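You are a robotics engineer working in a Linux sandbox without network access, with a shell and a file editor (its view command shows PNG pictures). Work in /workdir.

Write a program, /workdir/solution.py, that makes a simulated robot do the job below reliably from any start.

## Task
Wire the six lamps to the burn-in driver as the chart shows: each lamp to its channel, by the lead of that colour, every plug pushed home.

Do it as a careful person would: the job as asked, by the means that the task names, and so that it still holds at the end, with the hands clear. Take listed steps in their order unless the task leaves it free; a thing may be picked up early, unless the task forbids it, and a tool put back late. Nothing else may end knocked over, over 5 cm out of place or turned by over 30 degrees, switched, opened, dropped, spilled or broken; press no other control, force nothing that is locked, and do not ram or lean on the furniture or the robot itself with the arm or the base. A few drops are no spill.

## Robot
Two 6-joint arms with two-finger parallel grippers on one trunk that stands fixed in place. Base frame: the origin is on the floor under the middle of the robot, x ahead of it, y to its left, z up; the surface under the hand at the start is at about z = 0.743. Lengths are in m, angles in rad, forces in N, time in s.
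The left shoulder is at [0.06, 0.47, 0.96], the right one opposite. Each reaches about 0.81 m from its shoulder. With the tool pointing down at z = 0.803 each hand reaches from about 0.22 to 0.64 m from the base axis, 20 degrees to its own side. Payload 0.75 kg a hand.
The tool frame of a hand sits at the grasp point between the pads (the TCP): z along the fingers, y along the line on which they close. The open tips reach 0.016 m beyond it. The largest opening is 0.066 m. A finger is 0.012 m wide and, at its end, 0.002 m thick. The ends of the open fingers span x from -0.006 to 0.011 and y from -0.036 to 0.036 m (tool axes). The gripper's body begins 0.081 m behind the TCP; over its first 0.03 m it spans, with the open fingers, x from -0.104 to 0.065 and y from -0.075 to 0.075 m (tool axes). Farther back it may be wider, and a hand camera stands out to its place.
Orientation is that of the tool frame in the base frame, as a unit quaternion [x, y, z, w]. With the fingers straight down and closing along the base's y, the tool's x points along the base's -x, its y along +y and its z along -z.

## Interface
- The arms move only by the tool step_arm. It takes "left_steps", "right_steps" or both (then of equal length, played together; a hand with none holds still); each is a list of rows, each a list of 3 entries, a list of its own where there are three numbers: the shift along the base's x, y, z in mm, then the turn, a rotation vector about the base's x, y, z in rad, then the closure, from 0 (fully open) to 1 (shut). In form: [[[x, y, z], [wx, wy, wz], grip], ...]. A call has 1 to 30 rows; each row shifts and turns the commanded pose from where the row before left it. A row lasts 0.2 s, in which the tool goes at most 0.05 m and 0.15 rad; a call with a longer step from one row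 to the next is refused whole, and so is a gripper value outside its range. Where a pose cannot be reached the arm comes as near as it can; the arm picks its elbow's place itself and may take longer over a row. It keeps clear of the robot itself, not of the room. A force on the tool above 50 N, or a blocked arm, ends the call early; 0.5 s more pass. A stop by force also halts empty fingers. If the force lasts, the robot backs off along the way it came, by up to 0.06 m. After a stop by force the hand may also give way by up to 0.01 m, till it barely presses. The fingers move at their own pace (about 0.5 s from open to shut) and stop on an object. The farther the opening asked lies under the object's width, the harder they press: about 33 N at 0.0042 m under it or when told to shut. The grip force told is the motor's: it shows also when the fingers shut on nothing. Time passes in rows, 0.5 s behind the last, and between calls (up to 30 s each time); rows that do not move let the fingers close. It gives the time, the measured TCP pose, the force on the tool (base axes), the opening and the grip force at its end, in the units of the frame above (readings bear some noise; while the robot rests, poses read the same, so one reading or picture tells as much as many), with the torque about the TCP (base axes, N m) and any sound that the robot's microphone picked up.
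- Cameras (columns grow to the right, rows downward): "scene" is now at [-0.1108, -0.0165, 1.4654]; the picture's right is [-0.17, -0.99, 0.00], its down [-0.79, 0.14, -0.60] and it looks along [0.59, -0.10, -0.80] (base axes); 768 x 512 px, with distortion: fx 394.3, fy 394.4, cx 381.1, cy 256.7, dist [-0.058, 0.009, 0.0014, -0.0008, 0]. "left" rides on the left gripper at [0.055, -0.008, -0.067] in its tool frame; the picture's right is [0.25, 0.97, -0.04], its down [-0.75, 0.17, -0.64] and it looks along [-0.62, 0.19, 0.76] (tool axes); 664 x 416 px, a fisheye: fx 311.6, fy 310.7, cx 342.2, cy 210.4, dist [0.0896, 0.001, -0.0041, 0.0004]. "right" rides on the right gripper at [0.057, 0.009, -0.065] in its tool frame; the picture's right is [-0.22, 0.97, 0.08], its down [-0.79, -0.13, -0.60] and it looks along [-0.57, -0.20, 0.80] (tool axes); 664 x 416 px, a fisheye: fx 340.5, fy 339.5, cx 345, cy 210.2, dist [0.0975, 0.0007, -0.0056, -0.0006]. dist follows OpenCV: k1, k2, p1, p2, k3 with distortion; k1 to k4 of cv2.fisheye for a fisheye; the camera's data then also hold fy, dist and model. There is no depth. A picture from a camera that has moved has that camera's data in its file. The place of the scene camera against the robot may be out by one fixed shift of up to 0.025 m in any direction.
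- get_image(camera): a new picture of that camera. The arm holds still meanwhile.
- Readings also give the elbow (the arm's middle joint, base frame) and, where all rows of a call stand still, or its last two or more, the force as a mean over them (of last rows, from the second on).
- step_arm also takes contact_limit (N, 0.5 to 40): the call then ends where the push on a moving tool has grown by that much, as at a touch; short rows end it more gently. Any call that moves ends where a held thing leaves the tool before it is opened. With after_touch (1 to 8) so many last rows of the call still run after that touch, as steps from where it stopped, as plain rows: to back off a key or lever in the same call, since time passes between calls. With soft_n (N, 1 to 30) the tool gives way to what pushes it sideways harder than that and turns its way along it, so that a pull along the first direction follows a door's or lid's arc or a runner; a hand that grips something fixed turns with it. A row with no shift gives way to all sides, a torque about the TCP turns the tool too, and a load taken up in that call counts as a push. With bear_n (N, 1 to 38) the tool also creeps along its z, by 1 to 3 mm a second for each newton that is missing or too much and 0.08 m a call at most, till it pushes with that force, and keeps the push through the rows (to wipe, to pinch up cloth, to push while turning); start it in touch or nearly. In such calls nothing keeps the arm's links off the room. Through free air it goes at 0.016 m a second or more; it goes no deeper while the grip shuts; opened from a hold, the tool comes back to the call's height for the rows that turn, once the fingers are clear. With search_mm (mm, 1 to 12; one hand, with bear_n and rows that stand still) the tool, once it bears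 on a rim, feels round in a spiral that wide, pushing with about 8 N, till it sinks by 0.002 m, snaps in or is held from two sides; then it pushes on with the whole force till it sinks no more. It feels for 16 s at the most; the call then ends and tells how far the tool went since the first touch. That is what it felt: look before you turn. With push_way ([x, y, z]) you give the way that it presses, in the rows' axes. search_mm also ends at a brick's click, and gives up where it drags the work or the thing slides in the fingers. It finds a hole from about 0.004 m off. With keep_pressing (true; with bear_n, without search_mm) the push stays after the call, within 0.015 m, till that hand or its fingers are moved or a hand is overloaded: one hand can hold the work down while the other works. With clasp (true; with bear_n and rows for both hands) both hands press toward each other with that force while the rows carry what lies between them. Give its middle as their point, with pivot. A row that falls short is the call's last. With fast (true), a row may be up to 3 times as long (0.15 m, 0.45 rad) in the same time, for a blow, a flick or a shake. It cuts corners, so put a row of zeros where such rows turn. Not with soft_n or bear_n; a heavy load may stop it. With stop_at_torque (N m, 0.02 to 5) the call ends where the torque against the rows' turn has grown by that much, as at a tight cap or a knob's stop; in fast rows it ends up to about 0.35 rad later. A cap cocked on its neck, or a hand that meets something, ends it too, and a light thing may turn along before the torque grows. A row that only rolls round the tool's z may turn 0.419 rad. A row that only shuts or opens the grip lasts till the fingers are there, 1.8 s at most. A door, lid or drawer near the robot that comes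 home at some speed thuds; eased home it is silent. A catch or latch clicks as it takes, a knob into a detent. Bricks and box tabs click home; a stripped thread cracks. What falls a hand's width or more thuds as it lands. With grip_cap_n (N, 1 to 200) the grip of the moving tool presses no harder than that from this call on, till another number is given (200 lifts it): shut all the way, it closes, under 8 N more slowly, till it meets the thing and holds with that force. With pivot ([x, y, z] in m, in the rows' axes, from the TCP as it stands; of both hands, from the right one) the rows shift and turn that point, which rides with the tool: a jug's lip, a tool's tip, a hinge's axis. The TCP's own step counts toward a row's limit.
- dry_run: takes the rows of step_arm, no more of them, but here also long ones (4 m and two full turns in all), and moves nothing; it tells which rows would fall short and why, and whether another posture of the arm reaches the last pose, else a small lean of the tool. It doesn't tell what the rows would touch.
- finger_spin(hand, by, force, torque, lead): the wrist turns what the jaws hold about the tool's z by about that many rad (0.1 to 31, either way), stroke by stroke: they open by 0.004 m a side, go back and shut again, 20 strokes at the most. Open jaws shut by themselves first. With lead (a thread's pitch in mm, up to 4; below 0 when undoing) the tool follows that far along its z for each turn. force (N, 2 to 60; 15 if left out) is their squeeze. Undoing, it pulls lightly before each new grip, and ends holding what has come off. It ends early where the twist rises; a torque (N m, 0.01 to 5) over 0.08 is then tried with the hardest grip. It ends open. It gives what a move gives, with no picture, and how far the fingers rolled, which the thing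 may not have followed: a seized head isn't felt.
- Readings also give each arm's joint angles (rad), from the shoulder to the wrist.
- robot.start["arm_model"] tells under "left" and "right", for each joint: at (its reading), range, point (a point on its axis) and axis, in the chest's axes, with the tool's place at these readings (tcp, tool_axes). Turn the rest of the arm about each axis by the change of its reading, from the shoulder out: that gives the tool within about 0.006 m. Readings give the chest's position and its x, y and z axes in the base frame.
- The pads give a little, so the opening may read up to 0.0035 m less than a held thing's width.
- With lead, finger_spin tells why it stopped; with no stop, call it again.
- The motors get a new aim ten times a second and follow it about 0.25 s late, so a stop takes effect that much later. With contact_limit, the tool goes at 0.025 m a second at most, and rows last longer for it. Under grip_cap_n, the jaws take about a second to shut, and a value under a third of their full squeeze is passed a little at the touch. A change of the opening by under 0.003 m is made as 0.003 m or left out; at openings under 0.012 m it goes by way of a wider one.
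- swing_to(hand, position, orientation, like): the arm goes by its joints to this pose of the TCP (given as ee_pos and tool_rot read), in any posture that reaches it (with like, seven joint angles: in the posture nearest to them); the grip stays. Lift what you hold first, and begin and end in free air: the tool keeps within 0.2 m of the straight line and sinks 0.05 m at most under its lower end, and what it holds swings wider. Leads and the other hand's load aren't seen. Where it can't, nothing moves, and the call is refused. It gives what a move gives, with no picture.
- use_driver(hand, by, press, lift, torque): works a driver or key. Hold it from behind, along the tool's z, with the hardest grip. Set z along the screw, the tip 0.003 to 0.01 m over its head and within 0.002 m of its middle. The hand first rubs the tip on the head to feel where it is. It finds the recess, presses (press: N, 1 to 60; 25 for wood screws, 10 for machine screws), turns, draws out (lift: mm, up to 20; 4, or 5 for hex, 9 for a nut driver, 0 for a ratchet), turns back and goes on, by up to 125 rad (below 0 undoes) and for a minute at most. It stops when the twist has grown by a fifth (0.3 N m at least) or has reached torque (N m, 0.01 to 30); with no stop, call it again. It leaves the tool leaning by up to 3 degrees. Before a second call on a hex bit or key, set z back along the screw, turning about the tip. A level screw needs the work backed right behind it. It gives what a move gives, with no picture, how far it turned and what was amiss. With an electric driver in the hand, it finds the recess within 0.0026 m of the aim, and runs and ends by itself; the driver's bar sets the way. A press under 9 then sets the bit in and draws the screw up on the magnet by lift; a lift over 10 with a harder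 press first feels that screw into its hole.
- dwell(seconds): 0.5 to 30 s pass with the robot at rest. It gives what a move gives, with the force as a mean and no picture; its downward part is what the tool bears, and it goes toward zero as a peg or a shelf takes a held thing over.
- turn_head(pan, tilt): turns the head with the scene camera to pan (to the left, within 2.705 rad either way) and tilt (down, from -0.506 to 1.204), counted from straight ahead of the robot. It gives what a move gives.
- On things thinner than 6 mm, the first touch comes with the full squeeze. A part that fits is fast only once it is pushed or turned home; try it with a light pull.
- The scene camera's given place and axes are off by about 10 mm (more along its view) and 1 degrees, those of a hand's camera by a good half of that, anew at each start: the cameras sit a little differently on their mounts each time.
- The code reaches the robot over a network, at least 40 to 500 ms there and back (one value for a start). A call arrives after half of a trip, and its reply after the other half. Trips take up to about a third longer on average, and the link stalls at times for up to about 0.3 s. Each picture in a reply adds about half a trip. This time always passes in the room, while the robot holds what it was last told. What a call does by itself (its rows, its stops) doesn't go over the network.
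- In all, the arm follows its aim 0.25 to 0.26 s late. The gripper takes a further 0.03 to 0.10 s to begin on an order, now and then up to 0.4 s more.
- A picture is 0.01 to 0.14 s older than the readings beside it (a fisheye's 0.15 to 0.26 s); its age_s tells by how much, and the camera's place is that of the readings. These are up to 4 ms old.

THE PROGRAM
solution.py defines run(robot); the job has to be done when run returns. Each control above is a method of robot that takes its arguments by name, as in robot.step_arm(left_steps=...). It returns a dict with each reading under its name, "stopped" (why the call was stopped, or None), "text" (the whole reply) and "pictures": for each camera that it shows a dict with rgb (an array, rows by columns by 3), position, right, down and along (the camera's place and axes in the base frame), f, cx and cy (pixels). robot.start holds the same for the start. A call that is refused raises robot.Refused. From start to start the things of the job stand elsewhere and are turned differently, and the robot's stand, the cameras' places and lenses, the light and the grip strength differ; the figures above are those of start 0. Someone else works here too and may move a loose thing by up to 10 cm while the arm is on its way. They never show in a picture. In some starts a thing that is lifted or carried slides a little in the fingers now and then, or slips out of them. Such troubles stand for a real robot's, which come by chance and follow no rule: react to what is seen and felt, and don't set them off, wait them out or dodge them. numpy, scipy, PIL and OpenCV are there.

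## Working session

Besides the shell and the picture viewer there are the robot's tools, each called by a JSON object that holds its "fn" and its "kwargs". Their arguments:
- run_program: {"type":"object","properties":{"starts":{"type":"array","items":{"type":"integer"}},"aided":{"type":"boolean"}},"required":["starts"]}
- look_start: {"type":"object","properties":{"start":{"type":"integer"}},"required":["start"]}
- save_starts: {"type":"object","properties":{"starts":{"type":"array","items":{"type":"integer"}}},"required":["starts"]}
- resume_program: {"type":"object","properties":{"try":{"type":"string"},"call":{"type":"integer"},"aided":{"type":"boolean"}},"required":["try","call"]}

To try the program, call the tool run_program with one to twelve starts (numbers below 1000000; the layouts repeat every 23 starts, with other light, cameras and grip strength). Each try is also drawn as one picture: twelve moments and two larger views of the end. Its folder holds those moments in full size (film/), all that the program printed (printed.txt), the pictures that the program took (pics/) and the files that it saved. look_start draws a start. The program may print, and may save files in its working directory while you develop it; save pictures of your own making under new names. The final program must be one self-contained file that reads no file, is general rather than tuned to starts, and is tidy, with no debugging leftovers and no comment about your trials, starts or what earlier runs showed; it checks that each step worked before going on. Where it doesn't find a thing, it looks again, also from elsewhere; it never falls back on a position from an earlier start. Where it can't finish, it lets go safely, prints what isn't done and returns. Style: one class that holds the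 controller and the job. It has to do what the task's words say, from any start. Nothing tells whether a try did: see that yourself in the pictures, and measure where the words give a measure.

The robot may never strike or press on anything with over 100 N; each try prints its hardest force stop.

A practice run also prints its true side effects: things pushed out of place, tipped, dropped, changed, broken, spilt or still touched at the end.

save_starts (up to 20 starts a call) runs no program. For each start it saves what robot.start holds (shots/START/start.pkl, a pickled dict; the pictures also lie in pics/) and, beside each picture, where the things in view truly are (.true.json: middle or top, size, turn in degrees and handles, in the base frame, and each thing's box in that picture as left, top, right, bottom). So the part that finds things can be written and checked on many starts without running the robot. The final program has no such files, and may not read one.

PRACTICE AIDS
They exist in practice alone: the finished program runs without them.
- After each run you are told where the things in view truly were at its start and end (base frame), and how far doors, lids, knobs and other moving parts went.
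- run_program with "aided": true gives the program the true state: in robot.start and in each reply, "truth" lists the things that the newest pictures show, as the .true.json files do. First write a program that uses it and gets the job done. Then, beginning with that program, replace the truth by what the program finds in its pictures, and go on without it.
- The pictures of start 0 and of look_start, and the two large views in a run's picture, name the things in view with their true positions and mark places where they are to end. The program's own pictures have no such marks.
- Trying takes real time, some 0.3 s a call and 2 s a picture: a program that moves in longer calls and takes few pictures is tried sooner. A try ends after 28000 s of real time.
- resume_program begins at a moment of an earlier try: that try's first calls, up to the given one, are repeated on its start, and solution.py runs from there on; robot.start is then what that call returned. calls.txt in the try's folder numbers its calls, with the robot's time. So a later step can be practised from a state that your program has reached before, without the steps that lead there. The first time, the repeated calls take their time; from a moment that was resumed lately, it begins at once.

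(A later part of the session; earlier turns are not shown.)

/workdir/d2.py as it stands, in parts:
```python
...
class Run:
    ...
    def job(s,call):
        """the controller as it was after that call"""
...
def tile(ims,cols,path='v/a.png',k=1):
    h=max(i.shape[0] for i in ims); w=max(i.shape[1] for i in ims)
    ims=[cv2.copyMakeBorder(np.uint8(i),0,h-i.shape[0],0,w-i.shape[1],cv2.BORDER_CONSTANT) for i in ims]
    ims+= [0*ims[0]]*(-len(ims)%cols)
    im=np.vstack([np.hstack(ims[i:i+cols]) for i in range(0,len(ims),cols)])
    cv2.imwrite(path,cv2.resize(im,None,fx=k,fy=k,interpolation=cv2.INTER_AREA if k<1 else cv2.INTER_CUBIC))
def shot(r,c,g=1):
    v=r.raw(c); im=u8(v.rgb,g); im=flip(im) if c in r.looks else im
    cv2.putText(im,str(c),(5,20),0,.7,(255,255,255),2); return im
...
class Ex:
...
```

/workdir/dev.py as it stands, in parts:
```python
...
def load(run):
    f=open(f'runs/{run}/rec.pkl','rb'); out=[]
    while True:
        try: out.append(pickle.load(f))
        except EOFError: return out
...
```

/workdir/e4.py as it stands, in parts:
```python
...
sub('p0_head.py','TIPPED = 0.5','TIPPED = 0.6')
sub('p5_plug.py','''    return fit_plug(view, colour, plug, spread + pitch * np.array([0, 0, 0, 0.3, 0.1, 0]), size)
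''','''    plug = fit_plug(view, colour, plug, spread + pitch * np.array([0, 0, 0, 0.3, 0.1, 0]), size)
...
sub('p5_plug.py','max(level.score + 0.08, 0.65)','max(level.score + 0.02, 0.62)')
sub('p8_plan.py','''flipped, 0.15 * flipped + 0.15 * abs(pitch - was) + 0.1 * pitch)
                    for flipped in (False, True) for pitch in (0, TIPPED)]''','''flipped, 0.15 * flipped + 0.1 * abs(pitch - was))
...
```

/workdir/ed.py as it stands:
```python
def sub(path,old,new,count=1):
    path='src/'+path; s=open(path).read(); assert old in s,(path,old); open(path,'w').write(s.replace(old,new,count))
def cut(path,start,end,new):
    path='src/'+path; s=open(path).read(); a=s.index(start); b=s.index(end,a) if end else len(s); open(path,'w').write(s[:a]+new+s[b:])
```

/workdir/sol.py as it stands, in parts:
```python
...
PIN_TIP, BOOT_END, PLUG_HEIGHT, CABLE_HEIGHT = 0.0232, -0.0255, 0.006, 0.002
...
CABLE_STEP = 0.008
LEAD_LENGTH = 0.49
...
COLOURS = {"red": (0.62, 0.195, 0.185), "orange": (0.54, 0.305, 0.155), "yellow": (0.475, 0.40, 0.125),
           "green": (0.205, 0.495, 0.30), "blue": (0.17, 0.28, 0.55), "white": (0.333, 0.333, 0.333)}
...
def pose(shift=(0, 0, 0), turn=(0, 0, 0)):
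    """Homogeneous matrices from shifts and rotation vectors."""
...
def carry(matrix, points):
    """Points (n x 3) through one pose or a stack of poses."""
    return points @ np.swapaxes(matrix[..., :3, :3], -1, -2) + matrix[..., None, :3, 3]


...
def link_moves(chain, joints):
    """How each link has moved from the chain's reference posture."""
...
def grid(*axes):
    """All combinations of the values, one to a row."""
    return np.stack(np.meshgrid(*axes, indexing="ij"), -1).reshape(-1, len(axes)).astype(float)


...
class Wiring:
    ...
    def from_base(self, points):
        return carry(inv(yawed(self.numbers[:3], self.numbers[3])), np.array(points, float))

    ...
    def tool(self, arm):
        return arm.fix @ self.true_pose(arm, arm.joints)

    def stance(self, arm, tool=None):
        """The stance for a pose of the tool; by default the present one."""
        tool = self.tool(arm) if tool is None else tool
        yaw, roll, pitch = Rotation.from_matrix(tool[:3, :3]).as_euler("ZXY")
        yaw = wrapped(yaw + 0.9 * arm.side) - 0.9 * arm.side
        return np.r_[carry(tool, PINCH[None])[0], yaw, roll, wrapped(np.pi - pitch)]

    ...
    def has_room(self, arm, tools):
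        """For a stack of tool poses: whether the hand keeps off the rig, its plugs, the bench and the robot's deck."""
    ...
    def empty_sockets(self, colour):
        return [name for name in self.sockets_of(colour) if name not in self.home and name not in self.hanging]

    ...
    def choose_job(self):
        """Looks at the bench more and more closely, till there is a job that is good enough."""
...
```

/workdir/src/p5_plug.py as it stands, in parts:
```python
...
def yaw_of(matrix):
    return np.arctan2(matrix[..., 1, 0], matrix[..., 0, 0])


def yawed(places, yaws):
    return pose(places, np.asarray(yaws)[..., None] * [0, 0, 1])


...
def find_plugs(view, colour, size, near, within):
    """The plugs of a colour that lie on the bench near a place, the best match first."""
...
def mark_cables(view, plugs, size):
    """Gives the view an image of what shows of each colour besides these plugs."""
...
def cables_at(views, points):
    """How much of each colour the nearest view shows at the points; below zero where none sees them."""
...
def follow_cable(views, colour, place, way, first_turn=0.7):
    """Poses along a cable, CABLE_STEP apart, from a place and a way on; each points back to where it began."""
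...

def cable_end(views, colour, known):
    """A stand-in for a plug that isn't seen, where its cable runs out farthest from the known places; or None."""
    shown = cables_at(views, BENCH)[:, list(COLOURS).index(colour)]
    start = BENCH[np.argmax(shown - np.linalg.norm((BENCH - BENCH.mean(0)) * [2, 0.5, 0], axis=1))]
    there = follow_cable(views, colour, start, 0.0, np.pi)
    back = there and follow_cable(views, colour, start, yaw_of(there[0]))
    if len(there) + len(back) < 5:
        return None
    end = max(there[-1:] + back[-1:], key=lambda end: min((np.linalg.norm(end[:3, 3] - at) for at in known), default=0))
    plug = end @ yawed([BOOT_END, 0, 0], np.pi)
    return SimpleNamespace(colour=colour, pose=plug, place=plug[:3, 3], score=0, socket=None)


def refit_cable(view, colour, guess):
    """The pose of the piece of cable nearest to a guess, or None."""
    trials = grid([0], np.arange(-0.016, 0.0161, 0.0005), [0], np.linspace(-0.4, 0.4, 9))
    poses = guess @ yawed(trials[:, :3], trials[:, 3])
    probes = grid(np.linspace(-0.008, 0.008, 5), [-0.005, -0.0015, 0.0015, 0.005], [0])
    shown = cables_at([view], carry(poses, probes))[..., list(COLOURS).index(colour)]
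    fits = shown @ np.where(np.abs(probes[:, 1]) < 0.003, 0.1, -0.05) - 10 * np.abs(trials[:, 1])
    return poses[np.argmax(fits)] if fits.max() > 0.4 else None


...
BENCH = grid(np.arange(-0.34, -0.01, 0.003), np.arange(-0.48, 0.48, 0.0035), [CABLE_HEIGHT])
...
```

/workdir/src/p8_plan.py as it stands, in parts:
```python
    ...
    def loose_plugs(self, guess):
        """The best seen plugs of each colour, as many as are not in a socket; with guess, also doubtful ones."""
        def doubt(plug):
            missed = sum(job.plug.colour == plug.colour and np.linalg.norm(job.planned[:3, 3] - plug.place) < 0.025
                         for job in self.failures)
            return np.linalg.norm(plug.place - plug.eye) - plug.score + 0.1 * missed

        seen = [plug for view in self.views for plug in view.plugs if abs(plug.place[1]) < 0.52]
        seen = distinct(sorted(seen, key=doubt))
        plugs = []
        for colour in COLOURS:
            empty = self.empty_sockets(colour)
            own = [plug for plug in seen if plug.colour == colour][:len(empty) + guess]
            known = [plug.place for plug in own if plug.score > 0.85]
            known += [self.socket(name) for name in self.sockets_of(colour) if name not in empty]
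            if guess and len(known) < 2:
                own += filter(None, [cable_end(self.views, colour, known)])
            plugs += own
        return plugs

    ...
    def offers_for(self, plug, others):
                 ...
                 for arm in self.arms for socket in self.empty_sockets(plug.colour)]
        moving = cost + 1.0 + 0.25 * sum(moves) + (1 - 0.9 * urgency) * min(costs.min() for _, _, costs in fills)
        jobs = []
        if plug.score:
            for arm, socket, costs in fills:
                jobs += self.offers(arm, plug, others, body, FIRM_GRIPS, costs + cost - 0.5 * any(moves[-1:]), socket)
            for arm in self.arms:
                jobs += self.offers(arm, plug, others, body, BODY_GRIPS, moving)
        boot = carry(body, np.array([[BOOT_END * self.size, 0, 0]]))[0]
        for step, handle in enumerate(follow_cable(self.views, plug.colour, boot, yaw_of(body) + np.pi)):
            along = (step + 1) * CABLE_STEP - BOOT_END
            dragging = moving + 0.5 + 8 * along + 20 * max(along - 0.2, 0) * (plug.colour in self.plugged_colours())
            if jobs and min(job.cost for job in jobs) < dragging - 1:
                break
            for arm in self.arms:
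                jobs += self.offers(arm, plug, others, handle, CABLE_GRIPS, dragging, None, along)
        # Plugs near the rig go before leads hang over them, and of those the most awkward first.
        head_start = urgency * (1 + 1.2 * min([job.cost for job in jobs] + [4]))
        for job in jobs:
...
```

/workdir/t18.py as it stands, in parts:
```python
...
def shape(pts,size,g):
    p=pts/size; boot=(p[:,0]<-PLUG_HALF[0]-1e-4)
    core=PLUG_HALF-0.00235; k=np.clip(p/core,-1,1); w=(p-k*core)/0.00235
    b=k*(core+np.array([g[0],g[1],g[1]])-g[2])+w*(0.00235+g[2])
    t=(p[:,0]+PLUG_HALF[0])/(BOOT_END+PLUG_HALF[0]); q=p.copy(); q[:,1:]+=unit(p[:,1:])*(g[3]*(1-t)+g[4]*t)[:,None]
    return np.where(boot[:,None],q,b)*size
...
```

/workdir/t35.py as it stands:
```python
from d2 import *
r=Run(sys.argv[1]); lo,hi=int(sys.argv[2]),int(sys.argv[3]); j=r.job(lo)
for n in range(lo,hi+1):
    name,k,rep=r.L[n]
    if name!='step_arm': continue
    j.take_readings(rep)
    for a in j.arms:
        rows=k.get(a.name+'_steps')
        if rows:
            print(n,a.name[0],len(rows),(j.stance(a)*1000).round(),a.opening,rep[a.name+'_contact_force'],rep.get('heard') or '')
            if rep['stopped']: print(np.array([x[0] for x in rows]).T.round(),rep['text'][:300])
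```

View /workdir/v/a.png

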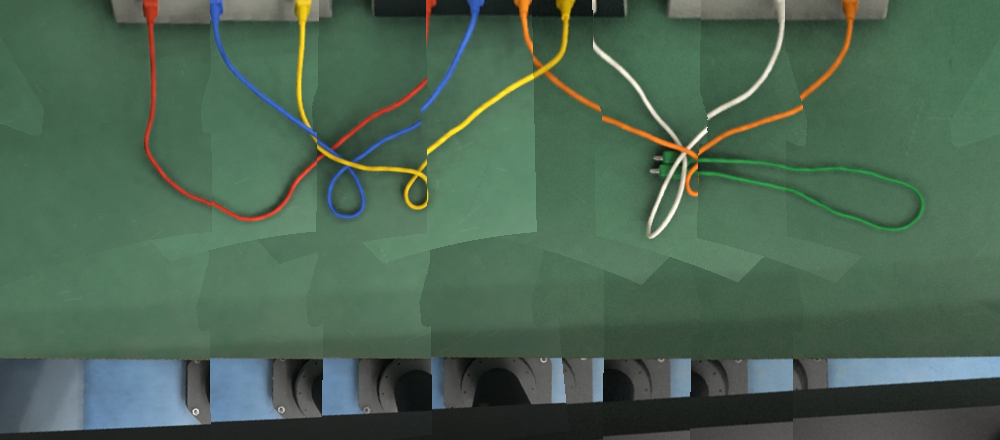

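```bash
cd /workdir && export OMP_NUM_THREADS=1 OPENBLAS_NUM_THREADS=1 && cp -r src src_018 && python3 - <<'E'
from ed import *
cut('p5_plug.py','def cable_end(','def refit_cable(','''def cable_end(views, colour, known):
    """A stand-in for a plug that isn't seen, where its cable runs out farthest from the known places; or None."""
    shown = cables_at(views, BENCH)[:, list(COLOURS).index(colour)]
    traces = []
    while len(traces) < 6 and shown.max() > 0.5:
        start = BENCH[np.argmax(shown - np.linalg.norm((BENCH - BENCH.mean(0)) * [2, 0.5, 0], axis=1))]
        shown[np.linalg.norm(BENCH - start, axis=1) < 0.04] = 0
        there = follow_cable(views, colour, start, 0.0, np.pi)
        back = there and follow_cable(views, colour, start, yaw_of(there[0]))
        traces.append((len(there) + len(back), there[-1:] + back[-1:]))
    length, ends = max(traces, key=lambda trace: trace[0], default=(0, []))
    if length < 5:
        return None
    end = max(ends, key=lambda end: min((np.linalg.norm(end[:3, 3] - at) for at in known), default=0))
    plug = end @ yawed([BOOT_END, 0, 0], np.pi)
    return SimpleNamespace(colour=colour, pose=plug, place=plug[:3, 3], score=0, socket=None)


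''')
E
sh build.sh; cat > t64.py <<'E'
from d2 import *
import sys
def replay(name,lo,hi):
    R=Run(name); r=Ex(name)
    j=R.job(lo)
    cs=[c for c in r.looks if lo<=c<=hi]; rows=[cs[:6],cs[6:14],cs[14:]]
    def survey(x,z,lean):
        for c in rows.pop(0):
            view=r.view(c); y=view.camera[1,3]
            view.plugs = [plug for colour in COLOURS if j.empty_sockets(colour) for plug in find_plugs(view, colour, j.size, np.array([x + 0.08, y]), 0.23)]
            mark_cables(view, [plug for plug in view.plugs if plug.score > 0.6], j.size); j.views.append(view)
    j.survey=survey
    t=time.time(); job=j.choose_job(); print(time.time()-t)
    if job: print(job.arm.name, job.plug.colour, job.socket, job.along, job.cost, j.stance(job.arm, job.handle @ job.grip) * 1000, job.spot is not None and j.stance(job.arm, job.spot) * 1000)
    return j
j=replay('018_start72',534,579)
E
python3 t64.py
```

```text
plugs missing 2
plugs missing 2
plugs g0(-171,-299,1.0) missing 1
4.8796703815460205
right green None 0.0335 4.510698194865003 [-187.9 -326.9    3.6 1041.6    0.   250. ] [-210.  -372.     3.6    0.     0.   250. ]
```

```bash
cd /workdir && export OMP_NUM_THREADS=1 OPENBLAS_NUM_THREADS=1 && cat >> t64.py <<'E'
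P = grid(np.arange(0.02, -0.42, -0.001), np.arange(0.1, -0.5, -0.001), [CABLE_HEIGHT]).reshape(440, 600, 3)
s=cables_at(j.views,P); im=np.uint8(np.clip(np.maximum(s,0)@PAL,0,255))
colour='green'; views=j.views
shown = cables_at(views, BENCH)[:, list(COLOURS).index(colour)]
f = lambda p: (int((0.1 - p[1]) * 2000), int((0.02 - p[0]) * 2000))
im=cv2.resize(im,None,fx=2,fy=2)
for i in range(6):
    start = BENCH[np.argmax(shown - np.linalg.norm((BENCH - BENCH.mean(0)) * [2, 0.5, 0], axis=1))]
    shown[np.linalg.norm(BENCH - start, axis=1) < 0.04] = 0
    there = follow_cable(views, colour, start, 0.0, np.pi)
    back = there and follow_cable(views, colour, start, yaw_of(there[0]))
    print(start*1000,len(there),len(back))
    cv2.circle(im,f(start),6,(255,0,255),1)
    for T in there+back: cv2.circle(im,f(T[:3,3]),2,(255,0,255),-1)
cv2.imwrite('v/a.png',im[200:600,400:])
E
python3 t64.py
```

```text
plugs missing 2
plugs missing 2
plugs g0(-171,-299,1.0) missing 1
4.597569942474365
right green None 0.0335 4.510698194865003 [-187.9 -326.9    3.6 1041.6    0.   250. ] [-210.  -372.     3.6    0.     0.   250. ]
[-154.  -161.5    2. ] 3 0
[-154. -221.    2.] 10 62
[-163. -263.    2.] 62 58
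[-178.  -308.5    2. ] 62 52
[-148.  -336.5    2. ] 23 50
[-196. -347.    2.] 62 47
```

View /workdir/v/a.png

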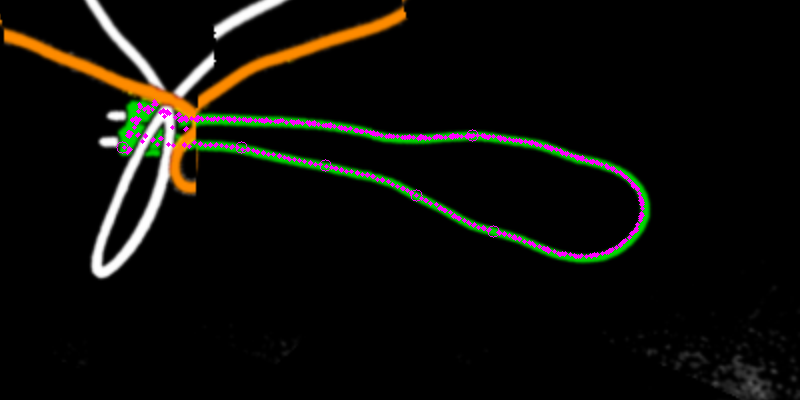

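```bash
cd /workdir && export OMP_NUM_THREADS=1 OPENBLAS_NUM_THREADS=1 && python3 - <<'E'
from ed import *
sub('p5_plug.py','max(traces, key=lambda trace: trace[0], default=(0, []))','min(traces, key=lambda trace: abs(trace[0] * CABLE_STEP - LEAD_LENGTH), default=(0, []))')
E
sh build.sh; python3 t64.py | head -6; python3 t35.py 018_start58 84 96; python3 lg.py 018_start58 | head -9
```

```text
plugs missing 2
plugs missing 2
plugs g0(-180,-165,-3.1) missing 1
4.454315662384033
right green None 0.0335 10.527938747501295 [-147.2 -165.4    3.6 3058.4    0.   250. ] [-186.  -132.     3.6 1000.     0.   250. ]
[-154.  -161.5    2. ] 3 0
84 r 16 [-293. -457.  282. -101.   15.    9.] 0.0657 [9.7, 5.1, 4.7] 
85 l 18 [ -33.  144.   53.  747. -332.  492.] 0.0219 [-0.9, 1.1, 5.8] 
87 l 6 [ -32.  135.   31.  764. -351.  503.] 0.0219 [-8.1, 9.1, 6.9] 
89 l 6 [ -32.  136.    8.  767. -350.  498.] 0.0219 [-7.1, 5.8, 7.1] 
90 l 2 [ -32.  136.    8.  766. -349.  499.] 0.0122 [-8.1, 6.9, 5.7] 
91 l 30 [ -55.  153.   65.  -28. -355.  494.] 0.012 [11.4, -8.5, -8.5] 
92 l 30 [ -108.   218.    82. -1786.  -458.   448.] 0.012 [6.3, 0.4, 2.3] 
[[-3. -4. -3. -4. -4. -4. -4. -4. -4. -4. -4. -4. -4. -3. -4. -4. -3. -3. -3. -3. -3. -2. -2. -2. -2. -1. -1. -1. -0. -0.]
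 [ 2.  0.  2.  2.  2.  2.  2.  2.  2.  2.  2.  2.  2.  1.  2.  2.  2.  2.  2.  2.  2.  1.  1.  1.  1.  1.  1.  0.  0.  0.]
 [ 0.  0.  0.  0.  0.  0.  0.  0.  0.  0.  0. 10. -0. -1. -0. -0. -0. -0. -0. -0. -0. -0. -0. -0. -0. -0. -0. -0. -0. -0.]] clock: 216.8
left_ee_pos: [0.3835, 0.2908, 0.8403]
left_tool_rot: [0.667, 0.67, -0.323, -0.032]
left_contact_force: [6.3, 0.4, 2.3]
left_wrist_torque: [0.01, -0.9, 0.21]
left_opening: 0.012
left_grasp_force: 21.8
left_joint angles: [0.237, 0.518, 0.0, 1.752, 0.527, 1.342, -1.576]
left_elbow: [0.255,
93 l 2 [ -108.   217.    81. -1781.  -456.   452.] 0.022 [-2.3, 1.6, 1.3] 
94 l 5 [ -108.   216.    99. -1764.  -465.   445.] 0.022 [1.0, 1.3, -9.8] 
95 l 3 [ -109.   216.   101. -1781.  -457.   453.] 0.022 [15.3, -3.8, -7.1] 
96 l 29 [-246.  -28.  167.  -29.   45. -366.] 0.0659 [-12.4, 18.3, -2.6] 
== 018_start58
11 mount 0.96
21 sightings [np.int64(233), np.int64(106), np.int64(190), np.int64(238), np.int64(52)]
29 mount 0.93
39 sightings [np.int64(194), np.int64(129), np.int64(241), np.int64(214), np.int64(177)]
54 l green N a0.0 c-1.47 t0.5 (-29,-23,688)>(-242,-71) s12.0
83 l red N a0.0 c-1.43 t0.5 (-30,139,744)>(-158,246) s12.2 91:REACH 92:STOP FAILED
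110 r white N a0.0 c-1.34 t0.5 (-45,-125,1549)>(-223,-313) s12.2
137 l green 1 a0.0 c-0.96 t0.5 (-70,-2,830) s12.0 pin[0.5,-1.7,-0.2]r-0.0/0.454 1.9/11 3.0/19 5.9/26 10.2/20* seat11.1/34 i1:1.0[-0.1,-0.3]
```

```bash
cd /workdir && export OMP_NUM_THREADS=1 OPENBLAS_NUM_THREADS=1 && python3 - <<'E'
from ed import *
cut('p5_plug.py','def cable_end(','def refit_cable(','''def cable_of(views, plug, size):
    """Poses along a plug's cable, as far as it shows."""
    boot = carry(plug.pose, np.array([[BOOT_END * size, 0, 0]]))[0]
    return follow_cable(views, plug.colour, boot, yaw_of(plug.pose) + np.pi)


def cable_end(views, colour, known):
    """A stand-in for a plug that isn't seen, where its cable runs out farthest from the known places; or None."""
    shown = cables_at(views, BENCH)[:, list(COLOURS).index(colour)]
    about, traces = yawed(np.zeros(3), np.pi), [[]]
    while len(traces) < 7 and shown.max() > 0.5:
        start = BENCH[np.argmax(shown - np.linalg.norm((BENCH - BENCH.mean(0)) * [2, 0.5, 0], axis=1))]
        shown[np.linalg.norm(BENCH - start, axis=1) < 0.04] = 0
        there = follow_cable(views, colour, start, 0.0, np.pi)
        back = there and follow_cable(views, colour, start, yaw_of(there[0]))
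        traces.append([piece @ about for piece in back[::-1]] + there)
    trace = min(traces, key=lambda trace: abs(len(trace) * CABLE_STEP - LEAD_LENGTH))
    if len(trace) < 5:
        return None
    cable = max(trace, [piece @ about for piece in trace[::-1]],
                key=lambda cable: min((np.linalg.norm(cable[0][:3, 3] - place) for place in known), default=0))
    plug = cable[0] @ pose([-BOOT_END, 0, 0])
    return SimpleNamespace(colour=colour, pose=plug, place=plug[:3, 3], score=0, socket=None, cable=cable[1:])


''')
sub('p8_plan.py','''            known = [plug.place for plug in own if plug.score > 0.85]
''','''            for plug in own:
                plug.cable = cable_of(self.views, plug, self.size)
            known = [plug.place for plug in own if plug.score > 0.85]
''')
sub('p8_plan.py','''        boot = carry(body, np.array([[BOOT_END * self.size, 0, 0]]))[0]
        for step, handle in enumerate(follow_cable(self.views, plug.colour, boot, yaw_of(body) + np.pi)):
''','''        for step, handle in enumerate(plug.cable):
''')
E
sh build.sh; python3 t64.py | head -5; python3 - <<'E'
from d2 import *
r=Run('018_start58')
for n in (91,92): print(r.L[n][2]['text'])
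E
ls runs/018_start58/ runs/018_start58/film
```

```text
plugs missing 2
plugs missing 2
plugs g0(-119,-156,0.5) missing 1
4.9914186000823975
right green None 0.0895 3.313842516479851 [-139.6 -225.5    3.6 1516.8    0.   250. ] [-234.  -324.     3.6  969.7    0.   250. ]
clock: 212.5
left_ee_pos: [0.4324, 0.2393, 0.8199]
left_tool_rot: [-0.087, 0.954, -0.162, 0.236]
left_contact_force: [11.4, -8.5, -8.5]
left_wrist_torque: [0.39, 0.21, 0.04]
left_opening: 0.012
left_grasp_force: 20.6
left_joint angles: [0.569, 0.312, 0.0, 2.187, -0.471, 0.07, 1.21]
left_elbow: [0.1861, 0.3902, 1.2268]
left hand out of reach, approached as far as the arm can: row 21 (row 21: the arm can't take that pose from this posture; short by 0.003 m and 0.087 rad)
right_ee_pos: [0.2708, -0.395, 1.0408]
right_tool_rot: [0.02, 1.0, 0.019, -0.008]
right_contact_force: [10.2, 4.0, 5.1]
right_wrist_torque: [0.14, -0.23, -0.08]
right_opening: 0.0657
right_grasp_force: 0.0
right_joint angles: [0.305, -0.445, 0.0, 2.068, 0.042, 1.52, 0.342]
right_elbow: [-0.0119, -0.493, 1.2561]
left joints allow a turn about the tool's z of: [4.189, -2.269]
chest position: [-0.0, 0.0, 0.9601]
chest axes: [[1.0, 0.0, 0.0], [0.0, 1.0, 0.0], [0.0, 0.0, 1.0]]
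head pan, tilt: [0.101, 0.799]
clock: 216.8
left_ee_pos: [0.3835, 0.2908, 0.8403]
left_tool_rot: [0.667, 0.67, -0.323, -0.032]
left_contact_force: [6.3, 0.4, 2.3]
left_wrist_torque: [0.01, -0.9, 0.21]
left_opening: 0.012
left_grasp_force: 21.8
left_joint angles: [0.237, 0.518, 0.0, 1.752, 0.527, 1.342, -1.576]
left_elbow: [0.255, 0.4229, 1.1909]
right_ee_pos: [0.2708, -0.3952, 1.0408]
right_tool_rot: [0.02, 1.0, 0.019, -0.008]
right_contact_force: [1.9, 1.1, 1.9]
right_wrist_torque: [0.01, 0.31, 0.0]
right_opening: 0.0657
right_grasp_force: 0.0
right_joint angles: [0.305, -0.445, 0.0, 2.068, 0.042, 1.52, 0.342]
right_elbow: [-0.0119, -0.493, 1.2561]
left joints allow a turn about the tool's z of: [1.396, -4.538]
chest position: [-0.0003, -0.0001, 0.9601]
chest axes: [[1.0, -0.0003, 0.0004], [0.0003, 1.0, 0.0], [-0.0004, 0.0, 1.0]]
head pan, tilt: [0.101, 0.799]
stops so far: 1, the hardest at 50 N
stopped in row 16 (left hand): the force on the tool passed its limit at 50 N (the readings are from after the stop); the commanded pose is now the measured one
runs/018_start58/:
calls.txt
film
film.png
job0054.jpg
job0083.jpg
job0110.jpg
job0137.jpg
job0179.jpg
job0221.jpg
job0244.jpg
job0286.jpg
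job0330.jpg
job0374.jpg
job0420.jpg
job0466.jpg
job0496.jpg
job0526.jpg
job0548.jpg
job0594.jpg
job0638.jpg
job0680.jpg
job0722.jpg
looks.pkl
out.txt
pics
printed.txt
rec.pkl
solution.py

runs/018_start58/film:
00_0s.png
01_53s.png
02_90s.png
03_155s.png
04_247s.png
05_394s.png
06_557s.png
07_764s.png
08_947s.png
09_1173s.png
10_1372s.png
11_1672s.png
```

```bash
cd /workdir && export OMP_NUM_THREADS=1 OPENBLAS_NUM_THREADS=1 && grep -n "JOB" runs/018_start58/out.txt | head -3; python3 - <<'E'
from d2 import *
r=Run('018_start58'); j=r.job(92); a=j.arms[0]
T=j.tool(a); P=carry(T,a.points); print(j.has_room(a,T)); print((P[np.argsort(-P[:,0])[:6]]*1000)); print(P[np.argsort(P[:,2])[:3]]*1000)
mv=link_moves(a.chain,a.joints); pts=[carry(mv[i],a.chain.points[i:i+1])[0] for i in range(6)]; print(j.from_base(pts)*1000)
print(np.array([x[1] for x in r.L[92][1]['left_steps']]).T*100)
print(np.array([x[1] for x in r.L[91][1]['left_steps']]).T*100)
import json
t=json.load(open(glob.glob('shots/0/pics/*scene.true.json')[0])); print(str(t)[:1500])
E
cat src/p3_rig.py | head -60
```

```text
6:54 JOB left green None 0.0 -1.47 0.5 [ -29  -23    8  688 -360  464] [-242  -71 -299]
13:83 JOB left red None 0.0 -1.43 0.5 [ -30  139    8  744 -349  479] [-158  246 2141]
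23:110 JOB right white None 0.0 -1.34 0.5 [ -45 -125    6 1549 -349  100] [-223 -313 1000]
False
[[ 18.2 302.3 126. ]
 [ 17.7 224.1 159.4]
 [ 17.3 146.  192.8]
 [ 11.  297.2 113.9]
 [ 10.5 219.  147.3]
 [ 10.  140.8 180.7]]
[[-97.8 219.1  73.1]
 [-98.6 219.3  73.5]
 [-99.4 219.4  73.9]]
[[-407.4  429.6  162.5]
 [-407.4  429.6  210.6]
 [-218.9  361.5  441.7]
 [ -74.9  309.6  313. ]
 [  -2.9  283.6  248.6]
 [ -56.7  248.3  165.8]]
[[ -0.5  -0.5  -0.5  -0.4  -0.4  -0.4  -0.4  -0.4  -0.4  -0.4  -0.3  -1.2  -0.1  -0.5  -0.1  -0.1  -0.1  -0.1  -0.1  -0.1  -0.   -0.   -0.   -0.   -0.   -0.   -0.   -0.   -0.   -0. ]
 [ -0.   -0.   -0.   -0.   -0.    0.    0.    0.    0.    0.    0.1  -1.9  -0.   -0.7  -0.   -0.   -0.   -0.   -0.   -0.   -0.   -0.   -0.   -0.   -0.    0.    0.    0.   -0.   -0. ]
 [-14.1 -14.8 -14.3 -14.3 -14.2 -14.1 -14.  -13.8 -13.5 -13.2 -12.9 -12.5 -12.1 -11.6 -11.2 -10.7 -10.1  -9.5  -8.8  -8.2  -7.5  -6.8  -6.   -5.3  -4.5  -3.7  -2.9  -2.1  -1.2  -0.4]]
[[ -0.7   0.2  -0.   -0.9  -0.   -0.    0.6  -0.   -0.   -0.   -0.   -0.   -0.   -0.1  -0.1  -0.1  -0.1  -0.1  -0.4  -0.1  -0.4  -0.7  -0.1   0.4  -0.5  -0.5  -0.5  -0.5  -0.5  -0.5]
 [ -1.3   0.3   0.1  -0.9   0.    0.    0.6   0.    0.    0.    0.    0.    0.    0.    0.    0.    0.    0.    0.2   0.1   0.2   0.4   0.4   1.1   0.    0.    0.    0.   -0.   -0. ]
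 [  0.1  -0.   -0.   -0.   -0.   -0.   -1.3  -1.2  -2.1  -2.9  -3.7  -4.5  -5.3  -6.   -6.8  -7.5  -8.2  -8.9  -9.  -10.1 -10.7 -11.6 -11.7 -12.6 -12.6 -12.9 -13.3 -13.5 -13.8 -14. ]]
{'time_s': 0.0, 'things': [{'name': 'red lead', 'centre': [0.458, 0.192, 0.747], 'corners': [[0.516, 0.115, 0.75], [0.424, 0.285, 0.749], [0.39, 0.269, 0.751], [0.464, 0.058, 0.75]], 'top_z': 0.751, 'box': [200, 235, 302, 291]}, {'name': 'red plug', 'centre': [0.452, 0.041, 0.75], 'size': [0.013, 0.013, 0.047], 'yaw': 112.0, 'tilt': 90, 'foot_top_z': [0.743, 0.756], 'box': [302, 247, 320, 257]}, {'name': 'red plug', 'centre': [0.514, 0.093, 0.75], 'size': [0.013, 0.013, 0.047], 'yaw': -128.0, 'tilt': 90, 'foot_top_z': [0.743, 0.756], 'box': [277, 231, 297, 238]}, {'name': 'blue lead', 'centre': [0.354, 0.136, 0.746], 'corners': [[0.402, 0.226, 0.745], [0.369, 0.238, 0.745], [0.293, 0.028, 0.75], [0.339, 0.013, 0.75]], 'top_z': 0.75, 'box': [221, 279, 327, 311]}, {'name': 'blue plug', 'centre': [0.286, 0.007, 0.75], 'size': [0.013, 0.013, 0.047], 'yaw': 61.0, 'tilt': 90, 'foot_top_z': [0.743, 0.756], 'box': [322, 307, 344, 316]}, {'name': 'blue plug', 'centre': [0.332, -0.008, 0.75], 'size': [0.013, 0.013, 0.047], 'yaw': 74.0, 'tilt': 90, 'foot_top_z': [0.743, 0.756], 'box': [327, 288, 349, 296]}, {'name': 'yellow lead', 'centre': [0.351, 0.259, 0.747], 'corners': [[0.411, 0.13, 0.751], [0.385, 0.361, 0.745], [0.344, 0.355, 0.745], [0.284, 0.156, 0.75]], 'top_z': 0.751, 'box': [162, 272, 272, 330]}, {'name': 'yellow plug', 'centre': [0.291, 0.136, 0.75], 'size': [0.013, 0.013, 0.047], 'yaw': -109.0, 'tilt': 90, 'foot_top_z': [0.743, 0.756], 'box': [259, 314, 282, 327]}, {'name


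# ---------------------------------------------------------------- the rig

def glyph_loops(name):
    return [np.array([corner.split(",") for corner in loop.split()], float) * 1e-4 for loop in GLYPHS[name].split("/")]


def along_line(corners, spacing):
    """Evenly spaced points of a polyline, and the normals to their left."""
    run = np.r_[0, np.cumsum(np.linalg.norm(np.diff(corners, axis=0), axis=1))]
    at = np.arange(spacing / 2, run[-1], spacing)
    before, points, after = (np.stack([np.interp(at + d, run, c) for c in corners.T], 1) for d in (-7e-4, 0, 7e-4))
    straight = np.linalg.norm(after - before, axis=1) > 0.00133
    return points[straight], (unit(after - before)[:, ::-1] * [-1, 1])[straight]


def rig_outline():
    """Edge points on the rig's front, with normals that point to the lighter side."""
    parts = []
    angles = np.arange(16) * np.pi / 8
    ring = np.stack([np.cos(angles), np.sin(angles)], 1)
    for name, y in SOCKETS.items():
        for loop in glyph_loops(name):
            points, normals = along_line(np.vstack([loop, loop[:1]]), 0.0015)
            parts.append((points + [-y, SOCKET_HEIGHT], normals * (1 if name.isdigit() else -1), "label"))
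        parts.append((ring * (0.003 if name.isdigit() else 0.0034) + [-y, SOCKET_HEIGHT], ring, "socket"))
    for low, high, top, shade in BOXES:
        foot, normals = along_line(np.array([[0.005 - high, FOOT], [-0.005 - low, FOOT]]), 0.003)
        parts.append((foot, normals * shade, "foot"))
        if shade < 0:
            points, normals = along_line(np.array([[-low, 0.01], [-low, top], [-high, top], [-high, 0.01]]), 0.005)
            parts.append((points, -normals, "rim"))
    points, normals = (np.vstack([part[i] for part in parts]) @ [[0, -1, 0], [0, 0, 1]] for i in (0, 1))
    return SimpleNamespace(points=points, normals=normals, kinds=np.concatenate([[k] * len(p) for p, _, k in parts]))


RIG = rig_outline()


def sized(points, size):
    """Points of the rig for a size, or a stack of sizes: each box grows about its own place on the bench."""
    y = points[..., 1:2]
    places = (np.abs(y) > 0.15) * (np.sign(y) * [0, SOCKETS["B"], 0] + [-0.02, 0, 0])
    return places + np.asarray(size)[..., None, None] * (points - places)


def front_pattern(size):
    """The rig's front as a picture of 1 mm pixels, with the rig frame's origin in column 420 and row 115."""
    def fill(shade, *loops):
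        loops = [sized(np.c_[np.zeros(len(loop)), loop], size)[:, 1:] for loop in loops]
        cv2.fillPoly(pattern, [np.int32(np.round([420, 115] - 1000 * loop)) for loop in loops], shade)

    pattern = np.full((135, 840), 0.3, np.float32)
    for low, high, top, shade in BOXES:
        fill(1, [[low, FOOT], [high, FOOT], [high, top + 0.013 + 0.02 * (shade < 0)], [low, top + 0.013 + 0.02 * (shade < 0)]])
        fill(max(shade, 0.1), [[low, FOOT], [high, FOOT], [high, top], [low, top]])
    for name, y in SOCKETS.items():
        fill(float(name.isdigit()), *(loop * [-1, 1] + [y, SOCKET_HEIGHT] for loop in glyph_loops(name)))
        if name.isalpha():
```

View /workdir/runs/018_start58/film/05_394s.png

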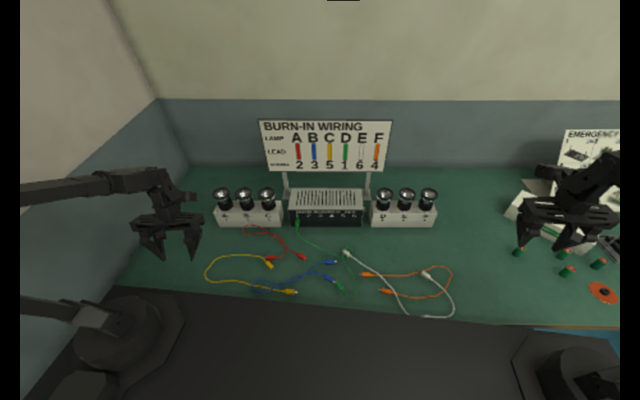

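```bash
cd /workdir && export OMP_NUM_THREADS=1 OPENBLAS_NUM_THREADS=1 && awk '$1>=530 && $1<=545' runs/018_start60/out.txt | cut -c1-200; python3 t35.py 018_start60 534 542 | grep -v "^left_\|^clock" ; echo; awk '$1>=708 && $1<=722' runs/018_start67/out.txt | cut -c1-200;  python3 t35.py 018_start67 712 722 | grep -v "^left_\|^clock"; echo;  awk '$1>=668 && $1<=700' runs/018_start70/out.txt | cut -c1-200; python3 t35.py 018_start70 674 692 | grep -v "^left_\|^clock"
```

```text
533 plugs r99(-193,333,1.2) o99(-235,-121,1.7) o98(-310,-143,1.3) w96(-146,-379,0.5) missing 0
533 JOB right white 6 0.0 1.01 0.5 [-148 -379    7  522 -199  539] False
535    refit 0.94 0.07 False [-0.3 0.7 0.5 104.0 46.6 -9.9]
535    blocked [0.0 0.1 0.1] 0.5
537    refit 0.99 -0.01 False [0.8 -0.6 -1.3 125.1 -73.6 12.8]
537    blocked [0.0 0.1 0.1] 0.5
539    CALL stopped in row 1 (right hand): the force on the tool passed its limit at 50 N (the readings are from after the stop); the commanded pose is now the measured one
539    shut 0.0115
541    held 0.95 0.94 [-1.1 -0.5 3.0 -7.0 -1.6 564.6] None 0.0115
544    held 1.0 1.0 [-0.7 -0.7 2.9 -8.2 -3.0 566.9] 180 0.0115
534 r 18 [-150. -380.   66.  543. -181.  535.] 0.0224 [1.6, 3.6, 4.0] 
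536 r 8 [-153. -380.   30.  532. -201.  483.] 0.0224 [-8.1, -8.2, 5.7] 
538 r 6 [-150. -377.    7.  521. -188.  564.] 0.0224 [4.2, 3.1, 3.3] 
539 r 2 [-149. -377.    7.  516. -188.  566.] 0.0115 [3.8, 2.9, 1.1] 
[[0 0]
 [0 0]
 [0 0]] clock: 1184.2
540 r 9 [-162. -382.   54.  525. -188.  565.] 0.0115 [-1.7, 2.2, -5.9] 
542 r 23 [ -48. -101.   29.  -28.  473.  546.] 0.0115 [-10.8, -14.8, 6.1] 

709 plugs w66(-147,-326,0.8) w51(-248,-403,-2.6) missing 0
709 JOB right white E 0.0 1.82 0.5 [-245 -402    6 3639  199  381] False
713    refit 0.72 -0.03 False [-8.6 -7.1 -9.1 -158.8 -29.9 43.1]
713    blocked [0.0 0.1 0.1] 0.5
715    refit 0.61 -0.01 False [-12.0 0.2 2.5 -180.7 20.1 -31.1]
715    blocked [0.0 0.1 0.1] 0.5
719    CALL stopped in row 3 (right hand): the force on the tool passed its limit at 50 N (the readings are from after the stop); the commanded pose is now the measured one
712 r 23 [-249. -403.   56. 3643.  209.  417.] 0.0217 [3.0, 1.7, 5.3] 
714 r 9 [-240. -392.   18. 3688.  197.  406.] 0.0217 [-9.5, -9.0, 4.6] 
716 r 6 [-234. -387.    4. 3656.  205.  403.] 0.0213 [-17.3, -12.6, 16.2] 
717 r 4 [-234. -387.    3. 3656.  196.  405.] 0.0213 [-18.0, -12.9, 25.8] 
718 r 4 [-234. -387.    3. 3661.  200.  404.] 0.021 [-16.6, -12.2, 33.4] 
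719 r 4 [-234. -387.    4. 3662.  201.  406.] 0.0217 [0.9, -0.3, 3.2] 
[[ 2.  1.  0.  0.]
 [-1.  0.  0.  0.]
 [-2. -2.  0.  0.]] clock: 1639.3
720 r 2 [-234. -387.    4. 3662.  201.  406.] 0.0217 [0.4, 0.4, 4.2] 
721 r 5 [-237. -389.   19. 3662.  201.  423.] 0.0217 [5.3, 3.7, -9.3] 
722 r 2 [-237. -388.   21. 3664.  199.  419.] 0.0546 [12.6, 9.2, -8.9] 

672 plugs o99(-220,-236,1.8) y80(-200,93,-1.6) missing 0
672 JOB left yellow None 0.05 3.4 0.59 [ -200   143     5 -1560   150   249] [ -233    84 -1000]
675    blocked [0.0 0.1 0.1] 0.59
677    blocked [0.0 0.1 0.1] 0.59
681    shut 0.0025
688    CALL stopped in row 7 (left hand): the force on the tool passed its limit at 50 N (the readings are from after the stop); the commanded pose is now the measured one
674 l 23 [ -201.   146.    51. -1566.   129.   248.] 0.0174 [3.2, -1.8, 7.3] 
676 l 6 [ -200.   143.    28. -1564.   143.   255.] 0.0174 [4.0, -1.5, 6.3] 
678 l 6 [ -199.   143.     6. -1564.   150.   249.] 0.0174 [2.5, -1.1, 6.1] 
679 l 4 [ -199.   143.     3. -1567.   152.   250.] 0.0176 [1.9, -0.4, 12.1] 
680 l 3 [ -199.   143.     3. -1560.   154.   250.] 0.0179 [7.2, -3.4, 5.8] 
681 l 2 [ -201.   142.     2. -1560.   148.   248.] 0.0025 [3.9, -2.9, -0.1] 
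682 l 21 [ -227.    89.    19. -1000.   175.   244.] 0.0025 [7.1, -1.8, 6.7] 
683 l 5 [-229.   87.    8. -996.  161.  249.] 0.0025 [9.9, 4.0, 7.6] 
684 l 2 [-221.   94.    8. -986.  167.  248.] 0.0202 [5.7, 3.6, -0.9] 
685 l 5 [-225.   91.   27. -985.  165.  244.] 0.0193 [9.9, 10.8, -9.7] 
686 l 2 [-212.  102.   27. -970.  177.  242.] 0.0526 [9.4, 8.2, -0.8] 
687 l 7 [-215.   98.   80. -977.  181.  241.] 0.0507 [26.5, 16.9, -14.8] 
688 l 17 [-201.   91.   90. -676.  169.   75.] 0.0658 [11.5, -13.8, -3.9] 
[[  0.  -3.  -1.  -1.  -2.  -2.  -2.  -0.  -0.  -3.  -2.  -2.  -2.  -1.  -0.   0.   0.]
 [  0.   1.  -6.  -9. -12. -14. -15.  -7.  -7. -15. -13. -11.  -8.  -5.  -2.   0.   0.]
 [  0. -13.   4.   6.   8.   9.  10.   5.   5.  10.   9.   7.   5.   3.   1.   0.   0.]] clock: 1489.6
690 l 14 [-251.   99.  173.    0.   18. -343.] 0.0658 [2.5, -3.3, -7.5] 
692 l 12 [-249.  226.  177.   -4.  -17. -343.] 0.0658 [15.2, -9.1, -0.2] 
```

```bash
cd /workdir && export OMP_NUM_THREADS=1 OPENBLAS_NUM_THREADS=1 && python3 - <<'E'
from d2 import *
r=Run('018_start70')
a=[shot(r,c) for c in (675,677,689,691)]
tile(a,2,k=0.75)
im=cv2.imread('v/a.png'); j=cv2.imread('runs/018_start70/job0672.jpg')
cv2.imwrite('v/a.png',np.vstack([j[:330,:im.shape[1]],im]))
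E
python3 lg.py 018_start70 | tail -8
```

```text
605 l red 2 a0.0 c0.74 t0.66 (-192,257,-1184) s12.3 pin[-0.1,-0.2,-0.2]r-0.0/0.515 1.4/14 3.1/20 4.1/28 5.2/38 7.5/34 9.6/41* seat9.7/43 i2:1.0[-0.2,-0.2]
650 l yellow N a0.0 c2.62 t0.53 (-199,94,-1248)>(-223,48) blk1.0 FAILED
672 l yellow N a0.05 c3.4 t0.59 (-200,143,-1560)>(-233,84) s2.5 688:STOP
702 l yellow 5 a0.0 c0.54 t0.52 (-175,53,-907) s12.3 pin[-0.0,-0.1,0.2]r-0.5/0.529 1.6/27 3.3/26 4.5/37 6.5/39 9.4/40* seat9.6/45 i5:0.97[0.1,0.0]
746 r orange N a0.0 c3.69 t0.91 (-219,-238,1505)>(-247,-71) s12.6
776 l orange 4 a0.0 c1.29 t0.76 (-251,-78,644) s12.3 AGAIN[0.2,0.6,-1.9] pin[-0.0,0.1,0.7]r-0.4/0.522 2.0/18 3.7/29 4.5/31 5.6/29 8.6/39* seat9.6/30 i4:0.96[-0.1,0.0] iB:1.0[-1.6,-0.1]
836 END [] 4 5
real 1900 cpu 150 MB 224
```

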